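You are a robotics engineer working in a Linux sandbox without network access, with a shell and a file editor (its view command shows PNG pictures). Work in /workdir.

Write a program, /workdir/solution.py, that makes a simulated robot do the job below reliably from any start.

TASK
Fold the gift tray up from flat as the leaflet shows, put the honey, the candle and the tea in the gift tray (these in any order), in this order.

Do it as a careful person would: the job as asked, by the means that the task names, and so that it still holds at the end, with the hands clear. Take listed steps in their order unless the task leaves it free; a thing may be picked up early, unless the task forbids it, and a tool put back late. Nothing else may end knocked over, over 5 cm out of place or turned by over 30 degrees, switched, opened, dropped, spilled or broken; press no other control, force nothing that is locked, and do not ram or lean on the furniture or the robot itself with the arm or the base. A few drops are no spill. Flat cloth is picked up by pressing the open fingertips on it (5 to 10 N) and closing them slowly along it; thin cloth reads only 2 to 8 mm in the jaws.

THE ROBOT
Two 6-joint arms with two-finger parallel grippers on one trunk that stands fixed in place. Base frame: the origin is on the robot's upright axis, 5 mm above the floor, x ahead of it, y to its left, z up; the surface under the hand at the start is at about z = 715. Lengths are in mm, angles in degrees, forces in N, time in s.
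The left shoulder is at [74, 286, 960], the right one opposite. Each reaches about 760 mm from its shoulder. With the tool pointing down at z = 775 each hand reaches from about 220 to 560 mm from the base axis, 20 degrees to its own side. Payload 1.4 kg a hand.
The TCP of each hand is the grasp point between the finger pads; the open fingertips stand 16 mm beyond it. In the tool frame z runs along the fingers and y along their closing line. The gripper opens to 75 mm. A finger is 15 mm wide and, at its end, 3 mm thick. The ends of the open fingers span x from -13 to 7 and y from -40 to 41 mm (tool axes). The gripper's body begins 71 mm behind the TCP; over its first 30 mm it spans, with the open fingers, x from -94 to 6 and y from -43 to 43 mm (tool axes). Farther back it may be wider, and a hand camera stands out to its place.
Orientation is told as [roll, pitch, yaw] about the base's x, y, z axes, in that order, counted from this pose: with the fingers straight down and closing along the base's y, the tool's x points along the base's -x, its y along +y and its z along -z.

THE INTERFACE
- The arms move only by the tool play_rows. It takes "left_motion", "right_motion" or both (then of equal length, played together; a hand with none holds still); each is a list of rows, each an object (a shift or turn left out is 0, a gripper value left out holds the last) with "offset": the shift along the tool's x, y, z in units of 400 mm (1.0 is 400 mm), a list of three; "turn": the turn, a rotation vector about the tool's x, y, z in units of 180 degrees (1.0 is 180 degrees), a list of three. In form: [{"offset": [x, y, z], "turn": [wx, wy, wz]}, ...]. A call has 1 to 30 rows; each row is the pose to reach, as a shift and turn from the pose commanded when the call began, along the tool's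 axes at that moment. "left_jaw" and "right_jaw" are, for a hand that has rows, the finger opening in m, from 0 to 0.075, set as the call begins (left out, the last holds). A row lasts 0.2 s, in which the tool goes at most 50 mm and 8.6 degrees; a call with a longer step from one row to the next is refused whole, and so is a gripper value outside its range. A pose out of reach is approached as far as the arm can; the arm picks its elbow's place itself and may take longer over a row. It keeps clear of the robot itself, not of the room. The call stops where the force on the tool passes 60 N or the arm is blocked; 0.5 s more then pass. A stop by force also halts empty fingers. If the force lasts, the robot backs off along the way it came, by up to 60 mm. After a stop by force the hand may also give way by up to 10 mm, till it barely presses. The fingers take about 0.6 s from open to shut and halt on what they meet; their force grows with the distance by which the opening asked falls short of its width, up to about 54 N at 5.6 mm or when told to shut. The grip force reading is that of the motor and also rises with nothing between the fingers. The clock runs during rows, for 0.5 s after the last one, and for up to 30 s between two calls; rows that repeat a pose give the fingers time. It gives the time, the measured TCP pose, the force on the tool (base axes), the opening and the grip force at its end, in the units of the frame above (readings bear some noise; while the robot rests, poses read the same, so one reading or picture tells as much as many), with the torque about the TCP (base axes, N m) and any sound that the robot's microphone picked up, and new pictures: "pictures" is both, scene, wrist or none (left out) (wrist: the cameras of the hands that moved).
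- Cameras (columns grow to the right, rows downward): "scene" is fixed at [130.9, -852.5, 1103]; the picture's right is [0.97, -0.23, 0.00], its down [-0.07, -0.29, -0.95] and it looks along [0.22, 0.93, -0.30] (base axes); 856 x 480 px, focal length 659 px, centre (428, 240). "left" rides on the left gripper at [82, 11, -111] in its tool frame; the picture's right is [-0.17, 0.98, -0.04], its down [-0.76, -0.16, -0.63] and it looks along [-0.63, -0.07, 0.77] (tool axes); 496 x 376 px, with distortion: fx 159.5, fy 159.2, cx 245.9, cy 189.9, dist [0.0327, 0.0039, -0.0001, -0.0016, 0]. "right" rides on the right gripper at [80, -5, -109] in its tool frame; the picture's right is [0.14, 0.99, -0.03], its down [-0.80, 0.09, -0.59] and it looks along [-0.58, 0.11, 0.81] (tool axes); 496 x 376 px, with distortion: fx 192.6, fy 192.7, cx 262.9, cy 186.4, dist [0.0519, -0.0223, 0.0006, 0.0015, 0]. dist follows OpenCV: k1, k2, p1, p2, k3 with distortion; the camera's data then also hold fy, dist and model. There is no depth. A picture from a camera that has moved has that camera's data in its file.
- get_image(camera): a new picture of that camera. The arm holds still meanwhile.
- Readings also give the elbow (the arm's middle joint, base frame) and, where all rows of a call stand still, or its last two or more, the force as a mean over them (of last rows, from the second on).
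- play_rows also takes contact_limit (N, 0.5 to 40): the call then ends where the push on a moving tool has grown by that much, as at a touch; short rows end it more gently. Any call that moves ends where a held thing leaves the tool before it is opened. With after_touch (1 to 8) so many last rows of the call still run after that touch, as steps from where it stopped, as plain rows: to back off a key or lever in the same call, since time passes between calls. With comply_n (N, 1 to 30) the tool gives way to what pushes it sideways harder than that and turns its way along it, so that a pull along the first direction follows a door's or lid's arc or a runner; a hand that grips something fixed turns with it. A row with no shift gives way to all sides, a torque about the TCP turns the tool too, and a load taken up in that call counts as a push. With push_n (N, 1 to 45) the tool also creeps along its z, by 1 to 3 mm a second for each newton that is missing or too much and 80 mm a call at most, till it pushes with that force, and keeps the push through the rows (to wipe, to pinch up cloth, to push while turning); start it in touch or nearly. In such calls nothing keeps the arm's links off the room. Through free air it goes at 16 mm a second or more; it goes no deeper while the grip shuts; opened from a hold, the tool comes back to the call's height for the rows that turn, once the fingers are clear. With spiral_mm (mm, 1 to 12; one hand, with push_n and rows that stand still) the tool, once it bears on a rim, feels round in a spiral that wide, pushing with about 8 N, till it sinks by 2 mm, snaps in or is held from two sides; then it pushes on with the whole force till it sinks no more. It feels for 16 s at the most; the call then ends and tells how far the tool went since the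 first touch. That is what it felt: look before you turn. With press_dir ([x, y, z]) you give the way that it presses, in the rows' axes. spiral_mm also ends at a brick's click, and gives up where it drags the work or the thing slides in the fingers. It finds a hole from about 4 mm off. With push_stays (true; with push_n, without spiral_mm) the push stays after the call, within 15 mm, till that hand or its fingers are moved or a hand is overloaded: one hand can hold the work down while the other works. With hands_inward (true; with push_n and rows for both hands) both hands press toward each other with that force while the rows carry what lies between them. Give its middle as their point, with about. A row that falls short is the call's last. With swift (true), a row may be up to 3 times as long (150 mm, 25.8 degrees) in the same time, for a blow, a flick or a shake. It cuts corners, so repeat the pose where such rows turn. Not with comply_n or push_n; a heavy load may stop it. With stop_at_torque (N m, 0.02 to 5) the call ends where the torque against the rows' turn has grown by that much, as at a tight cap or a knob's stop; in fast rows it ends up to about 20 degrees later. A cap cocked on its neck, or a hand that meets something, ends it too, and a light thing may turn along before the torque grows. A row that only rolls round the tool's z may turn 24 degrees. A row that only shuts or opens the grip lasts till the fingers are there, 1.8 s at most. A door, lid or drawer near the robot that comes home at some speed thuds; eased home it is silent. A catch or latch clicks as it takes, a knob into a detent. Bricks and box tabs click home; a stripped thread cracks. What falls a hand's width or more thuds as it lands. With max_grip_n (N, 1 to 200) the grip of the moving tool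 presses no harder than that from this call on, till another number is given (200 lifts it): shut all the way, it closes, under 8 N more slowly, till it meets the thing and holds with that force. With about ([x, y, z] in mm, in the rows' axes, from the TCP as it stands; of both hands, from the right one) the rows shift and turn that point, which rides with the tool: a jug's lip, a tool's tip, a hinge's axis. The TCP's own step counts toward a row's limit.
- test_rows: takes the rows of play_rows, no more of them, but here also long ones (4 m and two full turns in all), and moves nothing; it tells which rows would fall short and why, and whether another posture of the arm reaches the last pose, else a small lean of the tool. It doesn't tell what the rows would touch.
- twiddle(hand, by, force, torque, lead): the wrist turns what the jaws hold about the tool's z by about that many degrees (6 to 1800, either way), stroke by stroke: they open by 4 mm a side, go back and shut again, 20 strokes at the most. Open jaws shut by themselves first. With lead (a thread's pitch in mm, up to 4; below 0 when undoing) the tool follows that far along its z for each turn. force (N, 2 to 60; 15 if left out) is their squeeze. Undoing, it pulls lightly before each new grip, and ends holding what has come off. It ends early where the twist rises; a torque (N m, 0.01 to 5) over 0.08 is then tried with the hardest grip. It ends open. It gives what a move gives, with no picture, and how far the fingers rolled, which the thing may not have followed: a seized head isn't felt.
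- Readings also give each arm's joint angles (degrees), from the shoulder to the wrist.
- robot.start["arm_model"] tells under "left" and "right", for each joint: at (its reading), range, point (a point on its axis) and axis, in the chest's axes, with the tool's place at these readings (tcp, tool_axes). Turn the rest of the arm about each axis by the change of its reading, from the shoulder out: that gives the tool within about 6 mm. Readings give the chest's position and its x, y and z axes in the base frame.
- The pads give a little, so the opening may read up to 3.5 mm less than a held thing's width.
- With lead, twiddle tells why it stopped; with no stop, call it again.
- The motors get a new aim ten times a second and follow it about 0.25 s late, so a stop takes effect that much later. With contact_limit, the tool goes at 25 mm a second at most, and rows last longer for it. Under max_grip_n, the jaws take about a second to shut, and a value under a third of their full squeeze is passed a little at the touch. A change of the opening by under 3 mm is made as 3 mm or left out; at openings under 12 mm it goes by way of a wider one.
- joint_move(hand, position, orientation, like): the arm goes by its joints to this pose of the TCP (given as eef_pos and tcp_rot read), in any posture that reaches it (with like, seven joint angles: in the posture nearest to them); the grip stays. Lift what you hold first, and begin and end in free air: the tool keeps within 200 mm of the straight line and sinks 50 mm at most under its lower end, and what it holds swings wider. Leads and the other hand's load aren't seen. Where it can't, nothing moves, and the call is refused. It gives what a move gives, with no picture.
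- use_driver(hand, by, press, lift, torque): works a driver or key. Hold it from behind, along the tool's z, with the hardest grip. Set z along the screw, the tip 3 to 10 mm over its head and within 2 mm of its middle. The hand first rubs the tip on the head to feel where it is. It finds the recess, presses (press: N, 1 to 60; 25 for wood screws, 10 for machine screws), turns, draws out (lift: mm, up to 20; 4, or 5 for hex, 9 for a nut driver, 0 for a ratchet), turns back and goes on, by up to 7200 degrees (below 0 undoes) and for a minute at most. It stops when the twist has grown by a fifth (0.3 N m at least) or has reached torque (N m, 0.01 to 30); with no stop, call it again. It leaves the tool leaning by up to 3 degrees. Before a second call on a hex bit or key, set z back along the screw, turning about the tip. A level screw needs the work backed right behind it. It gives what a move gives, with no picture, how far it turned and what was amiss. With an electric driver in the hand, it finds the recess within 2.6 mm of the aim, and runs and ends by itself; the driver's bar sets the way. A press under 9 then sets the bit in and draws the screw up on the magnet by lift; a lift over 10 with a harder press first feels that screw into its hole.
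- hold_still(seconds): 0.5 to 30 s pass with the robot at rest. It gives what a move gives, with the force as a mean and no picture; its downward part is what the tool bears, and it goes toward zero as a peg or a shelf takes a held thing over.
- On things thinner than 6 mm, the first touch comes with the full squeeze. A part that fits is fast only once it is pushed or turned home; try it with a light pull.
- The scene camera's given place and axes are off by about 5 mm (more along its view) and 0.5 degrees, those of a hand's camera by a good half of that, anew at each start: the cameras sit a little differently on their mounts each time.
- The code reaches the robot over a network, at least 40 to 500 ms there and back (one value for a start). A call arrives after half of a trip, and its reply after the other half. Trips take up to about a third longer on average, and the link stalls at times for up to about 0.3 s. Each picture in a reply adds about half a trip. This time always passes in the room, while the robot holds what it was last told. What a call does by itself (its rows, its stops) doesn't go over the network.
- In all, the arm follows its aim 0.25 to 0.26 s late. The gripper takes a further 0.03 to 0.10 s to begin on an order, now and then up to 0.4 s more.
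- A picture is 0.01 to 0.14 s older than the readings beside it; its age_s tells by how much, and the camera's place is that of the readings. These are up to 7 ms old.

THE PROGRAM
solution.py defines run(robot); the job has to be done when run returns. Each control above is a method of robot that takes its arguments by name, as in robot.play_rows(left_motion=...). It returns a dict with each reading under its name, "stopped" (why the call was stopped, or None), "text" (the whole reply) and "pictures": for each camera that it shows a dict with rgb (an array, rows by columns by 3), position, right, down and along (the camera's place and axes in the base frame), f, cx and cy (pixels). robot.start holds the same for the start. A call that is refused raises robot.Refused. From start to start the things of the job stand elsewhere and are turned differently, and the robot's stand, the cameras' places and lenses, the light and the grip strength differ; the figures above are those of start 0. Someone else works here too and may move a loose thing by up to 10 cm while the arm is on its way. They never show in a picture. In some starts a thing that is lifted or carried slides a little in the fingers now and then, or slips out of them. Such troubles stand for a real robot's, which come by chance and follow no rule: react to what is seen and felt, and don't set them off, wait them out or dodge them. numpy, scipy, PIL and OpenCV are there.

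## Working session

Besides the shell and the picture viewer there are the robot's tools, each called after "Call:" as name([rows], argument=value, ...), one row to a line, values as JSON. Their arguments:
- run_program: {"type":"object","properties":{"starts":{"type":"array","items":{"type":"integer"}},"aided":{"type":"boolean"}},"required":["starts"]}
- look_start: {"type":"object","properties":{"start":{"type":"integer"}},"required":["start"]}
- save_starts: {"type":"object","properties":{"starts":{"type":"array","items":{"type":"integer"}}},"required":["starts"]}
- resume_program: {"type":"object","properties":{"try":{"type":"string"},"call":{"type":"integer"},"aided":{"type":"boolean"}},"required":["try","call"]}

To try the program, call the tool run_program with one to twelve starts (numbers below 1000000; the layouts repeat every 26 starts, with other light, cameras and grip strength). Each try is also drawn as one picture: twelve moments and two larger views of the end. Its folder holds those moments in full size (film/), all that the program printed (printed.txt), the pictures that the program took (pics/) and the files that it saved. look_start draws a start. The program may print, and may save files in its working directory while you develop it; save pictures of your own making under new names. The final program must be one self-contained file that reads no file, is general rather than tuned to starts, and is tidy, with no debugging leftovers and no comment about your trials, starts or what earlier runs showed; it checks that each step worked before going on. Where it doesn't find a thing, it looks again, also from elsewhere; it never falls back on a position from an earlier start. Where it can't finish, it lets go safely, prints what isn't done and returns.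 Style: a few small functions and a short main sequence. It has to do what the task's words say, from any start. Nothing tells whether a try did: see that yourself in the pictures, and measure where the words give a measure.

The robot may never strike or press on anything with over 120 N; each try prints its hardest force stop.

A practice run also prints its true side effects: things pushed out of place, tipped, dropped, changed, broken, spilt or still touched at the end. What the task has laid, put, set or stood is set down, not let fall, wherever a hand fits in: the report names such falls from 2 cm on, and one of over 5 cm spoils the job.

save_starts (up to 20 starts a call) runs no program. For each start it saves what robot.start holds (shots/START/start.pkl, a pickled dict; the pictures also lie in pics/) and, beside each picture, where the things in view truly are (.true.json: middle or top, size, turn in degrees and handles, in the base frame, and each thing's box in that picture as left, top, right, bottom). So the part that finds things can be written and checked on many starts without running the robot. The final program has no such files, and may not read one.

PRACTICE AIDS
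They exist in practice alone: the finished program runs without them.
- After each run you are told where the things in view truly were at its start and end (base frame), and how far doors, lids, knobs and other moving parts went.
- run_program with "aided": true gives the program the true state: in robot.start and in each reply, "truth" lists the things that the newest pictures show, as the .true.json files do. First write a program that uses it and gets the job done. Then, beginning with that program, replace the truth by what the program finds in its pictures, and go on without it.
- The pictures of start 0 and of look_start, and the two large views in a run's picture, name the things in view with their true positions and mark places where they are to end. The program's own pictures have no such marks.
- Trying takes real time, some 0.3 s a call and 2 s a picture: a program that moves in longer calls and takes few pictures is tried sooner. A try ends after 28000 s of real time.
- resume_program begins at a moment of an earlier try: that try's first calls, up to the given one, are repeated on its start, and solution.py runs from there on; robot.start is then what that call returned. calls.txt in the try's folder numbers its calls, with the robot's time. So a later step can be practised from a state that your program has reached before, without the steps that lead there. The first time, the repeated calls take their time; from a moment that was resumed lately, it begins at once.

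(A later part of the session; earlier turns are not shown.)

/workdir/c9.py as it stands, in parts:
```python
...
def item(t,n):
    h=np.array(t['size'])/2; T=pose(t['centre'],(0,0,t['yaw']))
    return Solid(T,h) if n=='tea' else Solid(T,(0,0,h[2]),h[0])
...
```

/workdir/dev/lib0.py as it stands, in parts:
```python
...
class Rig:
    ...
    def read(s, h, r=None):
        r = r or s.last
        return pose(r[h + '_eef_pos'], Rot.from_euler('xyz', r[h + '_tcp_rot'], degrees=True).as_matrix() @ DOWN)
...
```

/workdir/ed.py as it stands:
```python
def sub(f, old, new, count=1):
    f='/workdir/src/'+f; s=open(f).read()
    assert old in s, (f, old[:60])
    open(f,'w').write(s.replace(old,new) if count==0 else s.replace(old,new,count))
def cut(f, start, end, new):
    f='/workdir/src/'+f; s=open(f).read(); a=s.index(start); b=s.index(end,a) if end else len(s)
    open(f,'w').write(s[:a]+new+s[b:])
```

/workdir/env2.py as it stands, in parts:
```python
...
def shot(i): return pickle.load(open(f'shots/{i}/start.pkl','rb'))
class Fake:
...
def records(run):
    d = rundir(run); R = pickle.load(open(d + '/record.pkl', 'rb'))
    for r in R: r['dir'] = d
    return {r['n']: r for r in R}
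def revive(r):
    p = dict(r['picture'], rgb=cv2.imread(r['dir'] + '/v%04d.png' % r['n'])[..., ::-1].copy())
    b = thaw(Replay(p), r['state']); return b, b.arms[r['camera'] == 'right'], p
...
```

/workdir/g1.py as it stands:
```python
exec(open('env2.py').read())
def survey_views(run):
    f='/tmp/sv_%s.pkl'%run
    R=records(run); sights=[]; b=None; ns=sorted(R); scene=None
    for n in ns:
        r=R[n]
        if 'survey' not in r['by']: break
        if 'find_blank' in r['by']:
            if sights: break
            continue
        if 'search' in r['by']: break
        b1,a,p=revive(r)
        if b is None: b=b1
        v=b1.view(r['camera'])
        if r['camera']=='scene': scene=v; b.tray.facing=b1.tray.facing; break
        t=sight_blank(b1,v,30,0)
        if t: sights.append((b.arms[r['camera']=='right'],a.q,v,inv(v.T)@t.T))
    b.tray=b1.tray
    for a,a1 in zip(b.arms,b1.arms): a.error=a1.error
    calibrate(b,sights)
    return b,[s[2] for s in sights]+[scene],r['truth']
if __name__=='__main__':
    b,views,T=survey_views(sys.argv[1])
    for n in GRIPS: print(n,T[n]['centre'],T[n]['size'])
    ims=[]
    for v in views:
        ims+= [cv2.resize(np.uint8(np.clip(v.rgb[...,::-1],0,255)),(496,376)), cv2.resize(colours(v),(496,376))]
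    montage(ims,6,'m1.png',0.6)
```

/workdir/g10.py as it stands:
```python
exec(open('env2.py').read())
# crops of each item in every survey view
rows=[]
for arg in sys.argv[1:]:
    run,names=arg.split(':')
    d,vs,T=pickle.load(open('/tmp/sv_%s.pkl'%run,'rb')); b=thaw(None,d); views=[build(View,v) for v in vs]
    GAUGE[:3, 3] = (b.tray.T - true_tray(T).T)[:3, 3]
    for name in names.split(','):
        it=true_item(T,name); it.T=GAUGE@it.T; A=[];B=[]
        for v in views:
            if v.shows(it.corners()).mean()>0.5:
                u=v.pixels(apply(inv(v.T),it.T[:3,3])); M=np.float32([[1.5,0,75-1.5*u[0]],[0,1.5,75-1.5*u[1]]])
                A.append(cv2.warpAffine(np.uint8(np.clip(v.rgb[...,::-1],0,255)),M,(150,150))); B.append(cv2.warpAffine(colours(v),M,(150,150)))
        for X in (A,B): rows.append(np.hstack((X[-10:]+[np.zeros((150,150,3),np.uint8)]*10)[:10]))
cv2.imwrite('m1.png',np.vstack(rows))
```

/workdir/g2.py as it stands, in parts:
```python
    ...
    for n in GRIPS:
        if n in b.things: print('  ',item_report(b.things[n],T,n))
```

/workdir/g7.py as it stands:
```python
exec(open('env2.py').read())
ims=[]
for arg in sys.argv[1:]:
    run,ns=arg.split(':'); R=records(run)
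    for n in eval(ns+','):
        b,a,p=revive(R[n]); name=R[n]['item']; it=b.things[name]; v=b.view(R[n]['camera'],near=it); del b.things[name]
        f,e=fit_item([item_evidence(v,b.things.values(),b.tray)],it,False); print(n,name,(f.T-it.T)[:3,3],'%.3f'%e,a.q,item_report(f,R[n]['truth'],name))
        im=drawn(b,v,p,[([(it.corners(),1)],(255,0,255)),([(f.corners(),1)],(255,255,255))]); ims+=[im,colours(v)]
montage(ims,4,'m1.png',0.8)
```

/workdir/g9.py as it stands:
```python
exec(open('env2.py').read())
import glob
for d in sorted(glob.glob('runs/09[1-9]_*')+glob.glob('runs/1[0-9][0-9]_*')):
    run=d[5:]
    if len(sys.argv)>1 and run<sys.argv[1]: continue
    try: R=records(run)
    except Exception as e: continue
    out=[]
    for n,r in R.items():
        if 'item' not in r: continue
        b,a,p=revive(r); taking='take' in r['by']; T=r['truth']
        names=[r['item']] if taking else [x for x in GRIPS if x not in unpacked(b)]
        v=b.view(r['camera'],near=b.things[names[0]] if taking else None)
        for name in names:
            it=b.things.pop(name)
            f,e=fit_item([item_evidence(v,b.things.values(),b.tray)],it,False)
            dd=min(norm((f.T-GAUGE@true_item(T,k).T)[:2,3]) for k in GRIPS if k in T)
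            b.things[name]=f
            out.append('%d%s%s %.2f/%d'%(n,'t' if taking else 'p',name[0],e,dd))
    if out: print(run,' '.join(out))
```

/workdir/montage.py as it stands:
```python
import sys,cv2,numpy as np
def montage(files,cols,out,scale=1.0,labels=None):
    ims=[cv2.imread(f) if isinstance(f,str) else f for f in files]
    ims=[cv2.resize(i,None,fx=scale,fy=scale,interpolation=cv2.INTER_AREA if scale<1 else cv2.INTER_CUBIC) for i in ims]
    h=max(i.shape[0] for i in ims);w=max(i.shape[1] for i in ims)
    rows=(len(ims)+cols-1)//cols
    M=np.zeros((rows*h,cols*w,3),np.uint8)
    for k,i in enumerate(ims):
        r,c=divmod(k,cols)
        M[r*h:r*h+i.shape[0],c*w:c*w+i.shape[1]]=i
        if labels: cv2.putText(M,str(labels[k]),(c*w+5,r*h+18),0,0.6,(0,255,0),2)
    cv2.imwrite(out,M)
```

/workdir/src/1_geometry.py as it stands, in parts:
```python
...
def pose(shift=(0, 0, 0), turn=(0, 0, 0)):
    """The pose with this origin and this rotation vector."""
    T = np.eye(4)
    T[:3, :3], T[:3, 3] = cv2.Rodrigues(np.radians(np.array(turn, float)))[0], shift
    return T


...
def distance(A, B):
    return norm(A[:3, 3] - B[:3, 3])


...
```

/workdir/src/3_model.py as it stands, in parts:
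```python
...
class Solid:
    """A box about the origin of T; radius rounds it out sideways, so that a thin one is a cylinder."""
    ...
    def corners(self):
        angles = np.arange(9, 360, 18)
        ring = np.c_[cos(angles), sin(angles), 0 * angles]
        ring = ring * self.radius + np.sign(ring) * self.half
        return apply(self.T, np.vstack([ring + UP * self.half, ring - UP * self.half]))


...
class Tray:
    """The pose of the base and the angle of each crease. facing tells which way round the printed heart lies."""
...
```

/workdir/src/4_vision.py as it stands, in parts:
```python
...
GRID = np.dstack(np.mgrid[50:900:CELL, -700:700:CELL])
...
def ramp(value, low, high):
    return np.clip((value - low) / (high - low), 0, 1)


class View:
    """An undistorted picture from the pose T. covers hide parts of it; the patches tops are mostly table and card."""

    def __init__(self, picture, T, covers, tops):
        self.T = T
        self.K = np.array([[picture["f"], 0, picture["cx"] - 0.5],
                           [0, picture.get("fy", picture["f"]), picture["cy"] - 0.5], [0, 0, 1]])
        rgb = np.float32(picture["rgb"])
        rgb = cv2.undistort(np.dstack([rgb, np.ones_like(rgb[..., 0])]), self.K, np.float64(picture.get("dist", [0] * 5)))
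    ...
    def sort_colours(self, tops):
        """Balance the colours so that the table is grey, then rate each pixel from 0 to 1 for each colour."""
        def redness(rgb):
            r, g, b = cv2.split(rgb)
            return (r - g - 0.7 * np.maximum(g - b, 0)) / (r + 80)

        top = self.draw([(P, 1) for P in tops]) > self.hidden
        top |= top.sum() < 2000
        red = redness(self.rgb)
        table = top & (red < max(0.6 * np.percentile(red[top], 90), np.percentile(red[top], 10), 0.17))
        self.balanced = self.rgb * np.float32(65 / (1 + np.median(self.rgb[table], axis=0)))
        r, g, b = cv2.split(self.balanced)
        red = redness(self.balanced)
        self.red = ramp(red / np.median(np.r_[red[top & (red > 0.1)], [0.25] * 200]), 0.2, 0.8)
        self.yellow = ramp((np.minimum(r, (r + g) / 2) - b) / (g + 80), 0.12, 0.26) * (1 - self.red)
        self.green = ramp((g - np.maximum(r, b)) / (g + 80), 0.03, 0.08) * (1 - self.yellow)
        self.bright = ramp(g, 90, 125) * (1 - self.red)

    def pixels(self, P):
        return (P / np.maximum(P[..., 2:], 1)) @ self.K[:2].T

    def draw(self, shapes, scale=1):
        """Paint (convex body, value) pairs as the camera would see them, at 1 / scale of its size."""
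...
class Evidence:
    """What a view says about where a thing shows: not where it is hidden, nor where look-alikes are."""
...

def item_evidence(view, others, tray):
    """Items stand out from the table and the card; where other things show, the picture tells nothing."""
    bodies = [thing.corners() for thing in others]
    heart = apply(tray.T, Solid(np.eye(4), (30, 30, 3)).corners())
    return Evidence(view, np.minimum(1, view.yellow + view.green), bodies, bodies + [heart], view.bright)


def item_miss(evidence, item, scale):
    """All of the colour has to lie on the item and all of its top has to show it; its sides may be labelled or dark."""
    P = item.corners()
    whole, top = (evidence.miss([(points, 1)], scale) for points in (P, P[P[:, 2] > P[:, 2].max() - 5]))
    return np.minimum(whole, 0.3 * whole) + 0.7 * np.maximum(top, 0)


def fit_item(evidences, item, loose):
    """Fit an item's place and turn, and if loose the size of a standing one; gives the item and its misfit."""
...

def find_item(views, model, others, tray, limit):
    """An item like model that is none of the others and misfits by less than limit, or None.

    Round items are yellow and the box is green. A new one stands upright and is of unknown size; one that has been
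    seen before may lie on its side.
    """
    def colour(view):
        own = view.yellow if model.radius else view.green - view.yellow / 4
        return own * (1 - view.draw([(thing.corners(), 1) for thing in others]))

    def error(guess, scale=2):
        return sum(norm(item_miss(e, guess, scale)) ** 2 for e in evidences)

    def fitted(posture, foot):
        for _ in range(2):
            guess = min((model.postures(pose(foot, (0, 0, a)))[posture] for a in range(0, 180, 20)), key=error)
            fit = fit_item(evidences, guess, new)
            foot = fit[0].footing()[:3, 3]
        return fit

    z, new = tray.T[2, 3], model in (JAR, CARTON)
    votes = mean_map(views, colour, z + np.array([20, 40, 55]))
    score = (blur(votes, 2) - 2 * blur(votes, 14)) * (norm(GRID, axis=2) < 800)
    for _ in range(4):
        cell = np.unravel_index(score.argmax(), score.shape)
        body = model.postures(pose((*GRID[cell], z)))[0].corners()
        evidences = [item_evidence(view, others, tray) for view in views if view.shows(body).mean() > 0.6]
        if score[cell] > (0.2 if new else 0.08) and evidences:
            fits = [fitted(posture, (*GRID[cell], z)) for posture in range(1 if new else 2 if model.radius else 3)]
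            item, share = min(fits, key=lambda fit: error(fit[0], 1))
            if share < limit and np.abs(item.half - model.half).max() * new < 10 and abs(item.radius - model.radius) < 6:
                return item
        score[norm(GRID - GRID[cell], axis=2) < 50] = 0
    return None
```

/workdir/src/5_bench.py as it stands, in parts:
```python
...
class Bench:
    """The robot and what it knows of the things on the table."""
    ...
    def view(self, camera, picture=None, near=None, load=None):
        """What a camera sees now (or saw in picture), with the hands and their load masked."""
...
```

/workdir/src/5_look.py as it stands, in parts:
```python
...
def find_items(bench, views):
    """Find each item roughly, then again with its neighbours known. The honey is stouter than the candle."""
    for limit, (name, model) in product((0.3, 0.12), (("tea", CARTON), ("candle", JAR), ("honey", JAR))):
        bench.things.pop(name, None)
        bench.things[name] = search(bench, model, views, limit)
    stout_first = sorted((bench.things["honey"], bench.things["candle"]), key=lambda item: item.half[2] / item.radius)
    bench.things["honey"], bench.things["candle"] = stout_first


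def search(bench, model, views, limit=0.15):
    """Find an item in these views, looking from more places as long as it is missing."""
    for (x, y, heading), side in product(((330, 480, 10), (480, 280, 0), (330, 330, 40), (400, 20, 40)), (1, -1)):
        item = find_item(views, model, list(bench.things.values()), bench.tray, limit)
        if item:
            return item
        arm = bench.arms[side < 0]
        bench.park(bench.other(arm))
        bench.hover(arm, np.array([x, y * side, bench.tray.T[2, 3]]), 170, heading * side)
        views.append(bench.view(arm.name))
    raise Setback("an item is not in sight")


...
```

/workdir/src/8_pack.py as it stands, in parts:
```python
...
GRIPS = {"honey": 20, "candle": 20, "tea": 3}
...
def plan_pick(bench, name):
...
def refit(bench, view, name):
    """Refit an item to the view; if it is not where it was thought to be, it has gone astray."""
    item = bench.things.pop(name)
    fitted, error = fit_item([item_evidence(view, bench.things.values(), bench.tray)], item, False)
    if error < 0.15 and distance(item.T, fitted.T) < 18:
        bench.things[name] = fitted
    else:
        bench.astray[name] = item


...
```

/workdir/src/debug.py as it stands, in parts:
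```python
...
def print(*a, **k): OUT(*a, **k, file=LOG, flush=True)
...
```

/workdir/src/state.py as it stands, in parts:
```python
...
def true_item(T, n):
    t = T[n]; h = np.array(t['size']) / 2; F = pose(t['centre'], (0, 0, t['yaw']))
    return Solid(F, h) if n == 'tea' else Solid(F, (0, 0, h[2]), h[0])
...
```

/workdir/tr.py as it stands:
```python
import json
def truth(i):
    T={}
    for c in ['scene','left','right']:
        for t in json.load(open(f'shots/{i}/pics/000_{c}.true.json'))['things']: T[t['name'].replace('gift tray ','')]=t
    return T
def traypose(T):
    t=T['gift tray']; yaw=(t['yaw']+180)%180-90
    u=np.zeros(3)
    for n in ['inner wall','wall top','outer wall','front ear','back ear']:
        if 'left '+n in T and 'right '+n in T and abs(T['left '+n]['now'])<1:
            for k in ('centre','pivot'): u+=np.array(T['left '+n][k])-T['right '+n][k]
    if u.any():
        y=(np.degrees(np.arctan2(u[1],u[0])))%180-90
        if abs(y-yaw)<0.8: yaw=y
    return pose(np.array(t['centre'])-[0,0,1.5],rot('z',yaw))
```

View /workdir/m1.png

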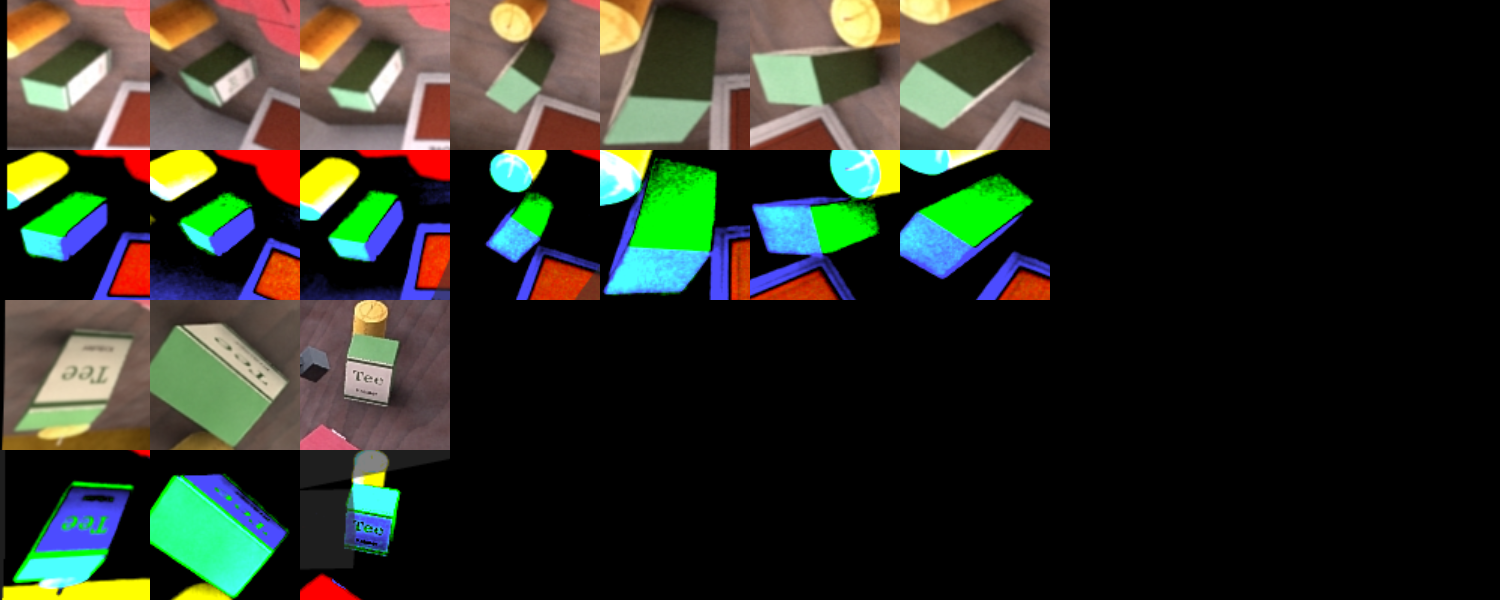

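```bash
cd /workdir && cat > g11.py <<'E'
exec(open('env2.py').read())
# raw colours of item tops and of the table, from recorded refit views
for d in sorted(glob.glob('runs/07[5-9]_*')+glob.glob('runs/06[4-6]_*')+glob.glob('runs/09[1-9]_*')):
    run=d[5:]
    try: R=records(run)
    except Exception as e: continue
    out=[]; seen=set()
    for n,r in R.items():
        if 'item' not in r: continue
        try: b,a,p=revive(r)
        except Exception: continue
        name=r['item']
        if name in seen or name not in b.things: continue
        seen.add(name); it=b.things.pop(name); v=b.view(r['camera'],near=it)
        f,e=fit_item([item_evidence(v,b.things.values(),b.tray)],it,False); Q=f.corners(); Q=Q[Q[:,2]>Q[:,2].max()-5]; Q=Q.mean(0)+0.6*(Q-Q.mean(0))
        m=v.draw([(Q,1)])>0.9; k=min(GRIPS,key=lambda k:distance(f.T,true_item(r['truth'],k).T))
        out.append('%s %s/%s'%(k[0],np.median(v.rgb[m],0).astype(int),(65*np.median(v.rgb[m],0)/np.median(v.balanced[m],0)).astype(int)))
    if out: print(run.replace('_start','.'),*sorted(out))
E
python3 g11.py | sed 's/\[ */[/g; s/  */ /g'
```

```text
064.0 c [253 201 60]/[109 89 86] h [226 196 123]/[90 71 70] t [105 158 116]/[93 71 68]
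066.3 c [216 182 97]/[97 90 80] h [219 194 90]/[127 108 87] t [120 197 143]/[89 83 75]
066.6 c [234 215 98]/[77 65 61] h [255 255 230]/[98 83 75] t [114 180 121]/[89 76 72]
066.7 c [254 239 100]/[80 72 62] h [246 241 178]/[91 77 74] t [119 179 128]/[79 73 62]
075.11 c [242 189 74]/[115 92 84] h [235 226 124]/[135 114 111] t [127 196 137]/[130 107 101]
075.8 c [221 168 70]/[78 58 56] h [219 206 76]/[78 67 64] t [114 142 103]/[83 61 59]
075.9 c [248 212 123]/[95 74 68] h [198 176 101]/[93 81 84] t [134 180 133]/[98 79 74]
091.16 c [246 174 42]/[95 65 53] h [239 248 230]/[98 82 72] t [99 144 94]/[94 66 57]
091.17 c [255 227 109]/[117 94 90] h [232 227 186]/[86 67 61] t [122 165 129]/[92 76 67]
091.18 h [200 170 78]/[71 50 33]
091.20 c [255 209 94]/[116 90 80] h [255 255 255]/[128 103 99] t [127 165 127]/[117 93 84]
091.21 c [247 238 117]/[102 95 77] h [254 254 133]/[99 92 71]
093.21 c [254 230 94]/[105 94 74] t [124 188 136]/[95 89 75]
094.18 c [253 217 97]/[102 86 74] h [182 155 71]/[68 49 40] t [127 187 118]/[109 92 82]
094.19 c [233 195 90]/[110 106 99] t [119 174 131]/[115 97 94]
094.22 c [254 245 130]/[102 85 80] h [254 254 193]/[97 79 74] t [92 157 101]/[92 77 72]
094.23 c [214 190 74]/[89 80 68] h [219 206 219]/[96 78 77] t [118 178 120]/[98 89 80]
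094.24 c [197 176 89]/[65 57 45] h [254 254 218]/[89 72 57] t [119 192 132]/[86 74 56]
094.25 c [212 169 68]/[77 62 58] h [185 171 96]/[119 99 91] t [90 136 98]/[87 69 62]
095.18 t [122 178 113]/[96 81 69]
095.7 t [112 170 121]/[76 68 58]
```

```bash
cd /workdir && cat > e1.py <<'E'
from ed import *
sub('4_vision.py','''        self.yellow = ramp((np.minimum(r, (r + g) / 2) - b) / (g + 80), 0.12, 0.26) * (1 - self.red)
        self.green = ramp((g - np.maximum(r, b)) / (g + 80), 0.03, 0.08) * (1 - self.yellow)
        self.bright = ramp(g, 90, 125) * (1 - self.red)
''','''        self.green = ramp(greenness(self.rgb), 0.04, 0.1)
        self.yellow = ramp(((r + g) / 2 - b) / (g + 80), 0.12, 0.26) * (1 - self.red) * (1 - self.green)
        self.bright = ramp(g, 90, 125) * (1 - self.red)
''')
sub('4_vision.py','''        def redness(rgb):
            r, g, b = cv2.split(rgb)
            return (r - g - 0.7 * np.maximum(g - b, 0)) / (r + 80)

''','')
sub('4_vision.py','''class View:''','''def redness(rgb):
    r, g, b = cv2.split(rgb)
    return (r - g - 0.7 * np.maximum(g - b, 0)) / (r + 80)


def greenness(rgb):
    r, g, b = cv2.split(rgb)
    return (g - np.maximum(r, b)) / (g + 80)


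class View:''')
sub('4_vision.py','''    def pixels(self, P):''','''    def colour_of(self, item):
        """The round items are yellow and the box is green."""
        return self.yellow if item.radius else self.green

    def pixels(self, P):''')
cut('4_vision.py','def item_evidence','def item_miss','''def item_evidence(view, item, others):
    """An item shows its colour, or is bright where it is labelled or gleams."""
    bodies = [thing.corners() for thing in others]
    return Evidence(view, view.colour_of(item), bodies, bodies, view.bright)


''')
sub('4_vision.py','''    Round items are yellow and the box is green. A new one stands upright and is of unknown size; one that has been
    seen before may lie on its side.''','''    A new one stands upright and is of unknown size; one that has been seen before may lie on its side.''')
sub('4_vision.py','''        own = view.yellow if model.radius else view.green - view.yellow / 4
        return own * (1 -''','''        return view.colour_of(model) * (1 -''')
sub('4_vision.py','item_evidence(view, others, tray) for view','item_evidence(view, model, others) for view')
sub('8_pack.py','item_evidence(view, bench.things.values(), bench.tray)','item_evidence(view, item, bench.things.values())')
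E
python3 e1.py; sed -i 's/item_evidence(v,b.things.values(),b.tray)/item_evidence(v,it,b.things.values())/' g7.py g9.py g11.py
sed -i 's/^    b.things={.leaflet.:find_leaflet/    [v.sort_colours(b.tops()) for v in views]\n&/' g2.py; sed -i 's/^    for name in names.split/    [v.sort_colours(b.tops()) for v in views]\n&/' g10.py
cat > g2all.sh <<'E'
(python3 g2.py 075.8 075.9 075.10 075.11 077.12 077.13 077.14 077.15 077.16 077.17 > /tmp/a.txt 2>&1 & python3 g2.py 091.19 091.20 091.21 094.18 094.19 094.22 094.23 094.24 094.25 095.7 > /tmp/b.txt 2>&1; wait); cat /tmp/a.txt /tmp/b.txt | sed 's/ yaw0 tilt0//; s/ tilt0//; s/  */ /g; s/size\[ *0. 0. /[/; s/ r0.0//; s/([-0-9,]*) //' | tr '\n' '|' | sed 's/|0/\n0/g'
E
sh g2all.sh; python3 g9.py
```

```text
075.8| honey d[15.1 2.3 1.3] [3.6] r-0.5| candle d[-9.8 -3. -1.8] [-1.6] r0.4| tea d[-11. 5.4 0.2] size[ 0.1 -0.1 2.4] yaw-2
075.9| honey d[ 5.7 2.6 -0.6] [-2.1] r-0.5| candle d[-1.4 -3.9 -3.2] [-7.3] r1.3| tea d[ 1.2 -4.9 -0.9] size[ 2.4 1.9 -2.7] yaw-1
075.10| honey d[-9.5 2.4 -0.1] [-0.2] r-1.5| candle d[ 9.8 6.9 -3.6] [-7.3] r0.4| tea d[17.6 4.1 -0.1] size[ 1.9 0.9 -1.2] yaw1
075.11| honey d[-5. -2.2 3.2] [5.4] r-0.5| candle d[ 1.6 -1.6 -3.6] [-7.2] r0.6| tea d[4.3 1.4 0.4] size[2.9 2.9 0.9]
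077.12| honey d[-3.9 -3.7 2.1] [2.1] r-0.7| candle d[ 6. -4.3 -2.1] [-5.3] r1.2| tea d[ 1. -1.1 0.7] size[0.2 0. 0.3]
077.13| honey d[-8.4 -1.8 1.4] [1.8] r-1.3| candle d[ 4.1 3.9 -1.2] [-3.4] r1.6| tea d[10.1 -0.1 -0.8] size[ 2.3 1.8 -2.6] yaw1
077.14| honey d[-9.6 -1.2 2.2] [4.4] r-0.4| candle d[ 6.8 2.4 -3.4] [-5.7] r1.4| tea d[ 5.6 -2.2 0.3] size[-1.4 -2.6 0.7]
077.15| honey d[-9.4 0.8 0.1] [1.3] r-1.0| candle d[10.3 -1.7 -1.3] [-2.6] r0.2| tea d[ 7.8 -0.4 -0.5] size[1.1 1.7 0. ] yaw2
077.16| honey d[-8.6 -7.2 1.5] [3.9] r-0.6| candle d[ 5.7 -0.9 -2.1] [-4.2] r0.3| tea d[3.2 3.9 0.5] size[2.8 2.9 3. ] yaw4
077.17| honey d[-3.6 -3.4 3.2] [6.5] r-1.3| candle d[ 2. 2.1 -2. ] [-3.1] r2.0| tea d[ 6.4 2. -0. ] size[-3. -3. -0.] yaw-5
091.19| FAIL missing| candle d[-1.4 -1.6 -1.9] [-3.9] r1.9| tea d[-0. -3.1 -2.2] size[ 1.5 -0.2 -3.4] yaw2
091.20| honey d[-1.2 -8. 2.4] [4.8] r-1.1| candle d[-1.4 -2.8 -3.4] [-6.9] r1.7| tea d[ 1.5 -6.5 -1.9] size[-2.6 -0.9 -2.8]
091.21| honey d[5.1 0.9 1.3] [1.6] r-1.9| candle d[-3. -1. -0.3] [-1.7] r-0.2| tea d[-4. -2.1 1.4] size[2.7 1.9 2.8] yaw-1
094.18| FAIL missing| candle d[ 12.7 517.6 -3.7] [-7.5] r0.9| tea d[ 2.5 -3.5 -0.6] size[-0.1 -2.1 -0.2] yaw2
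094.19| honey d[ 294.2 -610.7 3.2] [6.4] r-0.6| candle d[-284.1 602.7 -0.8] [-1.6] r2.3| tea d[-0.3 -3.1 -2.1] size[ 1.5 -0.2 -3.2] yaw2
094.22| honey d[ 5.2 -4.9 3.3] [6.6] r-0.9| candle d[-4.4 -1.7 -1.3] [-0.7] r-0.4| tea d[-3.1 -1.3 -0.3] size[-0.9 -1.8 0.4] yaw-3
094.23| honey d[-8.5 0.8 2.4] [4.8] r-1.3| candle d[ 3.1 -3.2 -3.6] [-8.3] r0.9| tea d[ 8.7 -1. -0.8] size[ 1.6 0.1 -1.6] yaw1
094.24| honey d[ 358.7 -524.9 1. ] [1.] r0.3| candle d[-354.5 519.1 -2.2] [-4.4] r1.8| tea d[-8.6 3.7 0.4] size[-0.8 0. 0.7] yaw-2
094.25| honey d[17.9 6.4 -0. ] [-0.] r-2.1| candle d[-10.8 -6.5 -1.1] [-3.2] r0.8| tea d[-8. 6.2 1.2] size[0.5 0.1 2.4] yaw-2
095.7| honey d[ 177. -547. 3.8] [6.7] r-1.3| candle d[-184.6 543.2 -0.4] [-0.7] r1.1| tea d[4. 1.9 0.9] size[-0.9 -1. 1.8]|091_start16 493th 0.00/11 522ph 0.01/2 525tc 0.00/6 553ph 0.01/3 553pc 0.00/3 555tt 0.02/3 587ph 0.02/3 587pc 0.00/0 587pt 0.03/4
091_start17 682th 0.00/6 708ph 0.00/1 711tt 0.00/3 742ph 0.01/3 742pt 0.01/4 744tc 0.02/3 774ph 0.01/4 774pc 0.00/4 774pt 0.01/4
091_start18 528th 0.02/3
091_start20 485th 0.03/3 514ph 0.01/2 517tc 0.00/3 547ph 0.01/1 547pc 0.01/4 549tt 0.00/5 580ph 0.01/2 580pc 0.01/2 580pt 0.02/0
091_start21 519th 0.00/2 547ph 0.01/1 550tc 0.00/3
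093_start21 579tc 0.00/3 606ph 0.01/5 606pc 0.00/2 608tt 0.01/4 640ph 0.02/5 640pc 0.00/3 640pt 0.03/11
094_start18 554th 0.00/3 557th 0.00/3 586ph 0.00/2 589tc 0.01/2 592tc 0.01/3 622ph 0.00/2 622pc 0.01/1 624tt 0.00/4 627tt 0.00/3 657ph 0.00/3 657pc 0.01/2 657pt 0.03/3
094_start19 550th 0.01/7 553th 0.02/5 584ph 0.00/3 586tt 0.00/6 589tt 0.00/6 622ph 0.00/1 622pt 0.01/0
094_start22 560th 0.00/7 563th 0.01/7 591ph 0.00/4 594tc 0.02/4 597tc 0.02/5 626ph 0.00/3 626pc 0.02/5 629tt 0.00/3 632tt 0.00/3 661ph 0.01/0 661pc 0.02/3 661pt 0.03/1
094_start23 603th 0.00/5 606th 0.00/6 635ph 0.02/1 638tc 0.00/7 641tc 0.00/7 676tc 0.00/7 679tc 0.00/6 710ph 0.02/1 710pc 0.00/2 712tt 0.00/6 715tt 0.00/6 745ph 0.01/1 745pc 0.00/2 745pt 0.02/1
094_start24 537th 0.00/15 546th 0.00/14 555th 0.00/12 564th 0.00/20 574tc 0.00/8 577tc 0.00/8 606pc 0.01/3 609tt 0.00/6 612tt 0.00/7 641pc 0.01/2 641pt 0.01/3 643th 0.01/23 652th 0.00/19 661th 0.00/13 670th 0.00/14 679th 0.00/16 688th 0.00/16
094_start25 500th 0.01/15 503th 0.07/19 512th 0.01/16 515th 0.10/21 524th 0.01/16 527th 0.09/22 536th 0.01/16 539th 0.09/21 548th 0.01/16 551th 0.10/22 560th 0.00/13 563th 0.01/13 590ph 0.00/6 593tc 0.00/13 596tc 0.00/14 625ph 0.00/5 625pc 0.00/1 627tt 0.00/8 630tt 0.55/124 639tt 0.00/11 642tt 0.01/12 669ph 0.00/6 669pc 0.00/2 669pt 0.02/4
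095_start18 51tt 0.00/4 54tt 0.54/87
095_start7 45tt 0.00/2 48tt 0.01/5
```

```bash
cd /workdir && cat > e1.py <<'E'
from ed import *
sub('8_pack.py','if error < 0.15 and distance(item.T, fitted.T) < 18:','if error < 0.2 and distance(item.T, fitted.T) < 25:')
sub('4_vision.py','(norm(GRID, axis=2) < 800)','(norm(GRID, axis=2) < 850)')
sub('4_vision.py','''def find_item(''','''def plainness(views, item):
    """The share of an item that shows its own colour in these views."""
    masks = [view.draw([(item.corners(), 1)]) * (1 - view.hidden) for view in views]
    return sum((mask * view.colour_of(item)).sum() for mask, view in zip(masks, views)) / sum(mask.sum() for mask in masks)


def find_item(''')
cut('5_look.py','    stout_first =','def search','''    jars = bench.things["honey"], bench.things["candle"]
    bench.things["honey"], bench.things["candle"] = sorted(jars, key=partial(plainness, views))


''')
sub('5_look.py','The honey is stouter than the candle.','The honey has a label, the candle has none.')
E
python3 e1.py; sed -i "s/print('  ',item_report(b.things\[n\],T,n))/print('  ',item_report(b.things[n],T,n),'P%.2f'%plainness(views,b.things[n]))/" g2.py; sh g2all.sh | sed 's/| tea.*//; s/\] \[[-0-9. ]*\] r[-0-9.]*/]/g'
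```

```text
075.8| honey d[ 217.2 -606. 6.2] P0.92| candle d[-211.9 605.3 -6.7] P0.92
075.9| honey d[ 5.7 2.6 -0.6] P0.57| candle d[-1.4 -3.9 -3.2] P0.75
075.10| honey d[-9.5 2.4 -0.1] P0.22| candle d[ 9.8 6.9 -3.6] P0.79
075.11| honey d[-5. -2.2 3.2] P0.52| candle d[ 1.6 -1.6 -3.6] P0.74
077.12| honey d[-3.9 -3.7 2.1] P0.71| candle d[ 6. -4.3 -2.1] P0.90
077.13| honey d[ 95.1 -504.1 1.8] P0.69| candle d[-99.4 506.2 -1.6] P0.87
077.14| honey d[-9.6 -1.2 2.2] P0.43| candle d[ 6.8 2.4 -3.4] P0.91
077.15| honey d[-9.4 0.8 0.1] P0.54| candle d[10.3 -1.7 -1.3] P0.73
077.16| honey d[-8.6 -7.2 1.5] P0.70| candle d[ 5.7 -0.9 -2.1] P0.92
077.17| honey d[-3.6 -3.4 3.2] P0.62| candle d[ 2. 2.1 -2. ] P0.78
091.19| FAIL missing| candle d[-1.4 -1.6 -1.9] P0.74
091.20| honey d[-1.2 -8. 2.4] P0.39| candle d[-1.4 -2.8 -3.4] P0.77
091.21| honey d[5.1 0.9 1.3] P0.68| candle d[-3. -1. -0.3] P0.88
094.18| FAIL missing| candle d[ 12.7 517.6 -3.7] P0.72
094.19| honey d[11.9 -6.3 4.2] P0.43| candle d[-1.8 -1.7 -1.8] P0.73
094.22| honey d[ 5.2 -4.9 3.3] P0.64| candle d[-4.4 -1.7 -1.3] P0.79
094.23| honey d[-8.5 0.8 2.4] P0.29| candle d[ 3.1 -3.2 -3.6] P0.90
094.24| honey d[11.5 3.1 0.8] P0.59| candle d[-7.3 -8.9 -2. ] P0.84
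094.25| honey d[17.9 6.4 -0. ] P0.57| candle d[-10.8 -6.5 -1.1] P0.89
095.7| honey d[-6.6 -6.8 3.6] P0.76| candle d[-1. 3. -0.2] P0.81
```

```bash
cd /workdir; sed -i "s/'P%.2f'%plainness(views,b.things\[n\])/'P%.2f S%.2f'%(plainness(views,b.things[n]),b.things[n].half[2]\/max(1,b.things[n].radius))/" g2.py; sh g2all.sh | sed 's/| tea.*//; s/\] \[[-0-9. ]*\] r[-0-9.]*/]/g'
```

```text
075.8| honey d[ 217.2 -606. 6.2] P0.92 S1.48| candle d[-211.9 605.3 -6.7] P0.92 S1.27
075.9| honey d[ 5.7 2.6 -0.6] P0.57 S1.37| candle d[-1.4 -3.9 -3.2] P0.75 S1.46
075.10| honey d[-9.5 2.4 -0.1] P0.22 S1.37| candle d[ 9.8 6.9 -3.6] P0.79 S1.48
075.11| honey d[-5. -2.2 3.2] P0.52 S1.37| candle d[ 1.6 -1.6 -3.6] P0.74 S1.47
077.12| honey d[-3.9 -3.7 2.1] P0.71 S1.38| candle d[ 6. -4.3 -2.1] P0.90 S1.40
077.13| honey d[ 95.1 -504.1 1.8] P0.69 S1.43| candle d[-99.4 506.2 -1.6] P0.87 S1.38
077.14| honey d[-9.6 -1.2 2.2] P0.43 S1.36| candle d[ 6.8 2.4 -3.4] P0.91 S1.49
077.15| honey d[-9.4 0.8 0.1] P0.54 S1.40| candle d[10.3 -1.7 -1.3] P0.73 S1.42
077.16| honey d[-8.6 -7.2 1.5] P0.70 S1.38| candle d[ 5.7 -0.9 -2.1] P0.92 S1.43
077.17| honey d[-3.6 -3.4 3.2] P0.62 S1.35| candle d[ 2. 2.1 -2. ] P0.78 S1.44
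091.19| FAIL missing| candle d[-1.4 -1.6 -1.9] P0.74 S1.41
091.20| honey d[-1.2 -8. 2.4] P0.39 S1.38| candle d[-1.4 -2.8 -3.4] P0.77 S1.49
091.21| honey d[5.1 0.9 1.3] P0.68 S1.35| candle d[-3. -1. -0.3] P0.88 S1.38
094.18| FAIL missing| candle d[ 12.7 517.6 -3.7] P0.72 S1.33
094.19| honey d[11.9 -6.3 4.2] P0.43 S1.43| candle d[-1.8 -1.7 -1.8] P0.73 S1.41
094.22| honey d[ 5.2 -4.9 3.3] P0.64 S1.44| candle d[-4.4 -1.7 -1.3] P0.79 S1.44
094.23| honey d[-8.5 0.8 2.4] P0.29 S1.36| candle d[ 3.1 -3.2 -3.6] P0.90 S1.42
094.24| honey d[11.5 3.1 0.8] P0.59 S1.45| candle d[-7.3 -8.9 -2. ] P0.84 S1.42
094.25| honey d[17.9 6.4 -0. ] P0.57 S1.30| candle d[-10.8 -6.5 -1.1] P0.89 S1.42
095.7| honey d[-6.6 -6.8 3.6] P0.76 S1.39| candle d[-1. 3. -0.2] P0.81 S1.39
```

```bash
cd /workdir && cat > e1.py <<'E'
from ed import *
sub('5_look.py','sorted(jars, key=partial(plainness, views))','sorted(jars, key=lambda jar: plainness(views, jar) * jar.half[2] / jar.radius)')
sub('5_look.py','The honey has a label, the candle has none.','The candle is plainer and slimmer than the honey.')
E
python3 e1.py; cat c9.py; cat src/1_geometry.py | sed -n 1,90p; sed -n 1,60p src/3_model.py
```

```text
exec(open('env2.py').read())
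out=pickle.load(open('starts.pkl','rb'))
Bench.recover=lambda s:None
def item(t,n):
    h=np.array(t['size'])/2; T=pose(t['centre'],(0,0,t['yaw']))
    return Solid(T,h) if n=='tea' else Solid(T,(0,0,h[2]),h[0])
def P(T): return '(%d,%d,%d)'%(T[0,3],T[1,3],bearing(T[:3,0]))
def perform(b,plan,name=None):
    if plan[0][2].func is prop_stroke: return print('p%.1f'%ease(plan),end=' ') if ease(plan)<0.6 else None
    if plan[0][2].func is seat_stroke: return print('s%.1f'%ease(plan),end=' ') if ease(plan)<0.6 else None
    if name is None:
        s=plan[0][2]; goal=s.args[1 if s.func is grip_stroke else 0][-1]; print(s.func.__name__[0]+'>'+P(goal),'%.1f'%ease(plan) if ease(plan)<.9 else '',end=' '); b.tray=b.tray.moved(goal); return
    e=ease(plan); s=plan[-1][2]; f=s.func; a=b.tray.angles
    if e<0.4: print(''.join(w[0] for w in name.split())+f.__name__[0]+':%.1f'%e,end=' ')
    if f is wall_stroke: a[name]={0:24,24:40,40:72}[a[name]]
    if f is ear_stroke: a[name]=83; a[PANELS[name].parent]-=2
    if f is crease_stroke: a[name]=89; a.update(dict.fromkeys(family(name)[1:],-25))
    if f is nudge_stroke: a[family(name)[1]]=30
    if f is end_stroke: a.update(dict.fromkeys(family(name),90)); b.arms[0].clicks+=2
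_choose=Bench.choose; WHY={}
def choose(b,options,tray,skip=(),rival=None):
    r=_choose(b,options,tray,skip,rival); WHY[id(r[2])]=(r,tray,skip,rival); return r
Bench.choose=choose
def why(b,plan):
    c,arm,s=min(plan,key=lambda p:p[0]); _,tray,skip,rival=WHY[id(s)]; o=b.other(arm); rival=o.balls(rest_pose(o),0) if rival is None else rival; r=[]; keys=s(tray)
    for k in keys:
        b.why=[9,-5]; r.append((b.clearance(arm,[k],tray,skip,rival),int(np.argmin(b.why))))
    i=min(range(len(r)),key=lambda i:r[i][0]); k=keys[i]; B=arm.balls(k.T,k.width); what=(['-','joint','trunk','table','rival']+list(b.things)+['panel'])[r[i][1]]
    if what=='rival': G=cdist(B[:,:3],rival[:,:3])-B[:,3:]-rival[:,3]; u,v=np.unravel_index(G.argmin(),G.shape); ball='%d-%d'%(u,v%51)
    elif what=='joint': q=arm.posture(k.T); ball=np.argmin(np.minimum(q-arm.limits[:,0],arm.limits[:,1]-q))
    else: S=[b.things[what]] if what in b.things else [TRUNK] if what=='trunk' else tray.solids(skip); ball=np.argmin([min([99]+[s.gap(x[None]) for s in S]) for x in B])
    return '%s %.1f k%d %s %s'%(s.func.__name__[:4],c,i,what,ball)
_room=plan_room
def plan_room(b,planner,now):
    print('[%s %s]'%(short(planner.args[1]),why(b,planner(b.tray))),end=' '); pickle.dump((freeze(b),planner.args[1]),open('/tmp/c9_%d_%s.pkl'%(i,short(planner.args[1])),'wb')); return _room(b,planner,now)
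for i in eval(sys.argv[1]):
    t0=time.time(); b=Bench(Fake(shot(i))); b.robot.Refused=Setback; T=truth(i); b.tray=Tray(traypose(T)); b.things={n:item(T[n],n) for n in GRIPS}; b.things['leaflet']=out[i][2]
    ahead = level(b.things["leaflet"].T)[:3, 0]; on_table = np.vstack([b.tray.rim()] + [thing.corners() for thing in b.things.values()]); b.brink = np.r_[ahead, -(on_table @ ahead).min()]
    print(i,P(b.tray.T),end=' '); fold_tray(b)
    todo=list(GRIPS)
    while todo:
        plans={n:plan_pick(b,n) for n in todo}; n=max(todo,key=lambda n:plans[n][0]); todo.remove(n); c,arm,s=plans[n]; held=s(b.tray)[-1]
        if c<0.6: print('PICK',n,why(b,[plans[n]]) if 0 else '%.1f'%c,s.args[2:],end=' ')
        del b.things[n]; put=plan_put(b,arm,held); keys=put(b.tray); c=WHY[id(put)][0][0]; b.things[n]=held.load.moved(raised(keys[3].T,2)@held.load.T)
        if c<0.5: print('PUT',n,'%.1f'%c,end=' ')
    print('%ds'%(time.time()-t0),flush=True)
"""Fold the gift tray up from flat, then stand the honey, the candle and the tea in it.

Lengths are in mm, angles in degrees and forces in N. A pose is a 4 x 4 matrix in the base frame.
"""
from contextlib import suppress
from functools import partial
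from itertools import cycle, islice, product

import cv2
import numpy as np
from numpy.linalg import inv, norm
from scipy.optimize import least_squares
from scipy.spatial.distance import cdist
from scipy.spatial.transform import Rotation


class Setback(Exception):
    """A step did not go as planned: look again and try it anew."""


class GivenUp(Exception):
    """A step has failed too often."""


# ---------------------------------------------------------------- geometry

UP = np.array([0.0, 0.0, 1.0])
FINGERS_DOWN = np.diag([-1.0, 1.0, -1.0])


def sin(angle):
    return np.sin(np.radians(angle))


def cos(angle):
    return np.cos(np.radians(angle))


def bearing(v):
    return np.degrees(np.arctan2(v[1], v[0]))


def pose(shift=(0, 0, 0), turn=(0, 0, 0)):
    """The pose with this origin and this rotation vector."""
    T = np.eye(4)
    T[:3, :3], T[:3, 3] = cv2.Rodrigues(np.radians(np.array(turn, float)))[0], shift
    return T


def twist(x):
    return pose(x[:3], x[3:6])


def rotvec(T):
    return np.degrees(Rotation.from_matrix(T[:3, :3]).as_rotvec())


def apply(T, points):
    return np.asarray(points, float) @ T[:3, :3].T + T[:3, 3]


def raised(T, height):
    return pose((0, 0, height)) @ T


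def distance(A, B):
    return norm(A[:3, 3] - B[:3, 3])


def blend(A, B, s):
    step = inv(A) @ B
    return A @ pose(s * step[:3, 3], s * rotvec(step))


def steps(A, B, mm, degrees):
    return max(1, int(np.ceil(max(distance(A, B) / mm, norm(rotvec(inv(A) @ B)) / degrees))))


def hand(tip, heading, lean=(0, 0)):
    """Fingers down at tip, their sloping side towards heading, the wrist leaning by (x, y) degrees."""
    T = pose(tip, (-lean[1], lean[0], 0)) @ pose(turn=(0, 0, heading))
    T[:3, :3] = T[:3, :3] @ FINGERS_DOWN
    return T


# ---------------------------------------------------------------- the things

def crease(angle, reach, z=0):
    """A hinge's frame: y along the crease, the panel lying towards -x."""
    return pose(turn=(0, 0, angle)) @ pose((-reach, 0, z))


class Panel:
    """A piece of the blank: the panel it hangs on, its hinge, its outline and which of its edges are cut."""

    def __init__(self, parent, hinge, outline, cuts):
        self.parent, self.hinge = parent, hinge
        self.corners = np.array([(x, y, z) for x, y in outline for z in (-1.5, 1.5)])
        self.cuts = []
        for i in cuts:
            face = self.corners[2 * i:2 * i + 4]
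            normal = np.cross(face[2] - face[0], UP)
            self.cuts.append((face, normal * np.sign(normal @ (face[0] - self.corners.mean(0)))))


def blank():
    """The panels round the base; the tray's x points to the back wall and its y to the left end."""
    def strip(length, near, far):
        return [(0, near), (-length, far), (-length, -far), (0, -near)]

    ear = np.array([(0, 51.8), (-38, 48.8), (-63.4, 35.5), (-63.4, 5), (0, 2)])
    panels = {wall: Panel(None, crease(angle, 66.5, 1.5), strip(53.5, 100, 100), [1]) for wall, angle in zip(WALLS, (0, 180))}
    for end, s in ENDS.items():
        panels[end + " front ear"] = Panel("front wall", crease(-90 * s, 100), ear * (1, -s), [0, 1, 2])
        panels[end + " back ear"] = Panel("back wall", crease(90 * s, 100), ear * (1, s), [0, 1, 2])
        panels[end + " outer"] = Panel(None, crease(-90 * s, 103.3, 1.5), strip(53, 67.5, 67.5), [0, 2])
        panels[end + " top"] = Panel(end + " outer", crease(0, 53), strip(6.9, 64, 64), [])
        panels[end + " inner"] = Panel(end + " top", crease(0, 6.9), strip(52.2, 64, 61.5), [0, 1, 2])
    return panels


WALLS = ("front wall", "back wall")
ENDS = {"left": 1, "right": -1}
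PANELS = blank()
BASE = np.array(list(product((-66.5, 66.5), (-103.3, 103.3), (3,))))
SLOT = np.array(list(product((21, 49), (95, 99.5), (3,))))
HALF_HEART = np.array([(x, y, 3) for x, y in [(13.5, 0), (18.1, 5.4), (20.3, 10), (20.4, 16), (16.5, 23.7),
                                              (11.6, 26.9), (5.9, 27.9), (-2, 25.3), (-10.4, 18.4), (-28.3, 0)]])


def family(name):
    """A panel and all that hang on it."""
    return [name] + [m for n, panel in PANELS.items() if panel.parent == name for m in family(n)]


class Solid:
    """A box about the origin of T; radius rounds it out sideways, so that a thin one is a cylinder."""

    def __init__(self, T, half, radius=0):
        self.T, self.half, self.radius = T, np.array(half, float), radius

    def moved(self, T):
        return Solid(T, self.half, self.radius)

    def footing(self):
```

```bash
cd /workdir && sed -n 60,137p src/3_model.py | grep -n -i -A3 "TRUNK\|def gap\|def footing\|def postures"; cat > p1.py <<'E'
exec(open('env2.py').read())
b=Bench(Fake(shot(0))); b.tray=Tray(pose((2000,0,725)))
kind=sys.argv[1]
print('     ',*['%4d'%y for y in range(0,660,50)])
for x in (60,100,140,180,220,260,640,700,760,800):
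    row=[]
    for y in range(0,660,50):
        b.things={'honey':Solid(pose((x,y,725+30)),(0,0,30),24)} if kind=='h' else {'honey':Solid(pose((x,y,725+37),(0,0,int(kind))),(27,20,37))}
        c,a,s=plan_pick(b,'honey'); row.append('%4.1f'%max(c,-1))
    print('%5d'%x,*row,flush=True)
E
time python3 p1.py h; python3 - <<'E'
exec(open('/workdir/env2.py').read())
for n in GRIPS: print(n,sorted((int(truth(i)[n]['centre'][0]),int(truth(i)[n]['centre'][1])) for i in range(26)))
E
```

```text
1:    def footing(self):
2-        """The level frame under its middle; its y axis is level however it lies."""
3-        return pose((*self.T[:2, 3], self.corners()[:, 2].min()), (0, 0, bearing(self.T[:3, 1]) - 90))
4-
5:    def postures(self, footing):
6-        """The ways it may lie there, upright first."""
7-        turned = [self.moved(pose(turn=turn)) for turn in ((0, 0, 0), (0, 90, 0))]
8-        turned += [] if self.radius else [Solid(np.eye(4), self.half[[0, 2, 1]])]
--
11:    def gap(self, balls):
12-        def outside(d):
13-            return norm(np.maximum(d, 0), axis=1) + np.minimum(d.max(1), 0)
14-
--
29:TRUNK = Solid(pose((-19, 0, 825)), (181, 434, 31))  # the cross beam that carries the arms
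30-
31-
32-class Tray:
         0   50  100  150  200  250  300  350  400  450  500  550  600  650
   60 -1.0 -1.0 -1.0 -1.0 -1.0 -1.0 -1.0 -1.0 -1.0 -1.0  0.8  1.0  1.0  1.0
  100 -1.0 -1.0 -1.0 -1.0 -1.0 -1.0 -1.0 -1.0 -1.0 -1.0  0.8  1.0  1.0  1.0
  140 -1.0 -1.0 -1.0 -1.0 -1.0 -1.0 -1.0 -1.0 -1.0 -1.0  1.0  1.0  1.0  1.0
  180 -0.9 -0.9 -0.9 -0.9 -0.9 -0.9 -0.9 -0.9 -0.9 -0.5  1.0  1.0  1.0  1.0
  220  0.6  0.6  0.6  0.6  0.6  0.6  0.6  0.6  0.6  1.0  1.0  1.0  1.0  1.0
  260  1.0  1.0  1.0  1.0  1.0  1.0  1.0  1.0  1.0  1.0  1.0  1.0  1.0  1.0
  640  1.0  1.0  1.0  1.0  1.0  1.0  1.0  1.0  1.0  1.0  1.0  1.0  1.0  1.0
  700 -1.0 -1.0  1.0  1.0  1.0  1.0  1.0  1.0  1.0  1.0  1.0 -1.0 -1.0 -1.0
  760 -1.0 -1.0 -1.0 -1.0 -1.0 -1.0 -1.0 -1.0 -1.0 -1.0 -1.0 -1.0 -1.0 -1.0
  800 -1.0 -1.0 -1.0 -1.0 -1.0 -1.0 -1.0 -1.0 -1.0 -1.0 -1.0 -1.0 -1.0 -1.0
honey [(145, 478), (212, 399), (223, 453), (263, 358), (306, 379), (322, 348), (355, 344), (360, 30), (364, 234), (367, 403), (377, 306), (380, 262), (413, 233), (417, 338), (421, 461), (424, 406), (442, 185), (445, 285), (486, 307), (508, 396), (519, 111), (524, 418), (536, 274), (537, 47), (543, 363), (617, 187)]
candle [(203, -351), (243, -296), (257, -237), (271, -395), (347, -490), (380, -372), (384, -331), (385, -353), (386, -283), (409, -374), (419, -276), (439, -204), (441, -131), (443, -270), (495, -35), (504, -275), (506, -313), (536, -353), (540, -333), (543, -198), (554, -163), (591, -423), (595, -94), (599, -89), (641, -230), (730, -282)]
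tea [(265, -357), (269, -373), (292, -273), (304, -288), (322, -303), (332, -399), (337, -407), (376, -318), (379, -217), (383, -327), (390, -208), (404, -247), (417, -445), (428, -244), (441, -353), (454, -455), (456, -394), (458, -184), (479, -173), (491, -378), (491, -239), (495, -114), (522, -316), (526, -249), (596, -87), (630, -248)]
real	0m47.289s
user	0m47.090s
sys	0m0.100s
```

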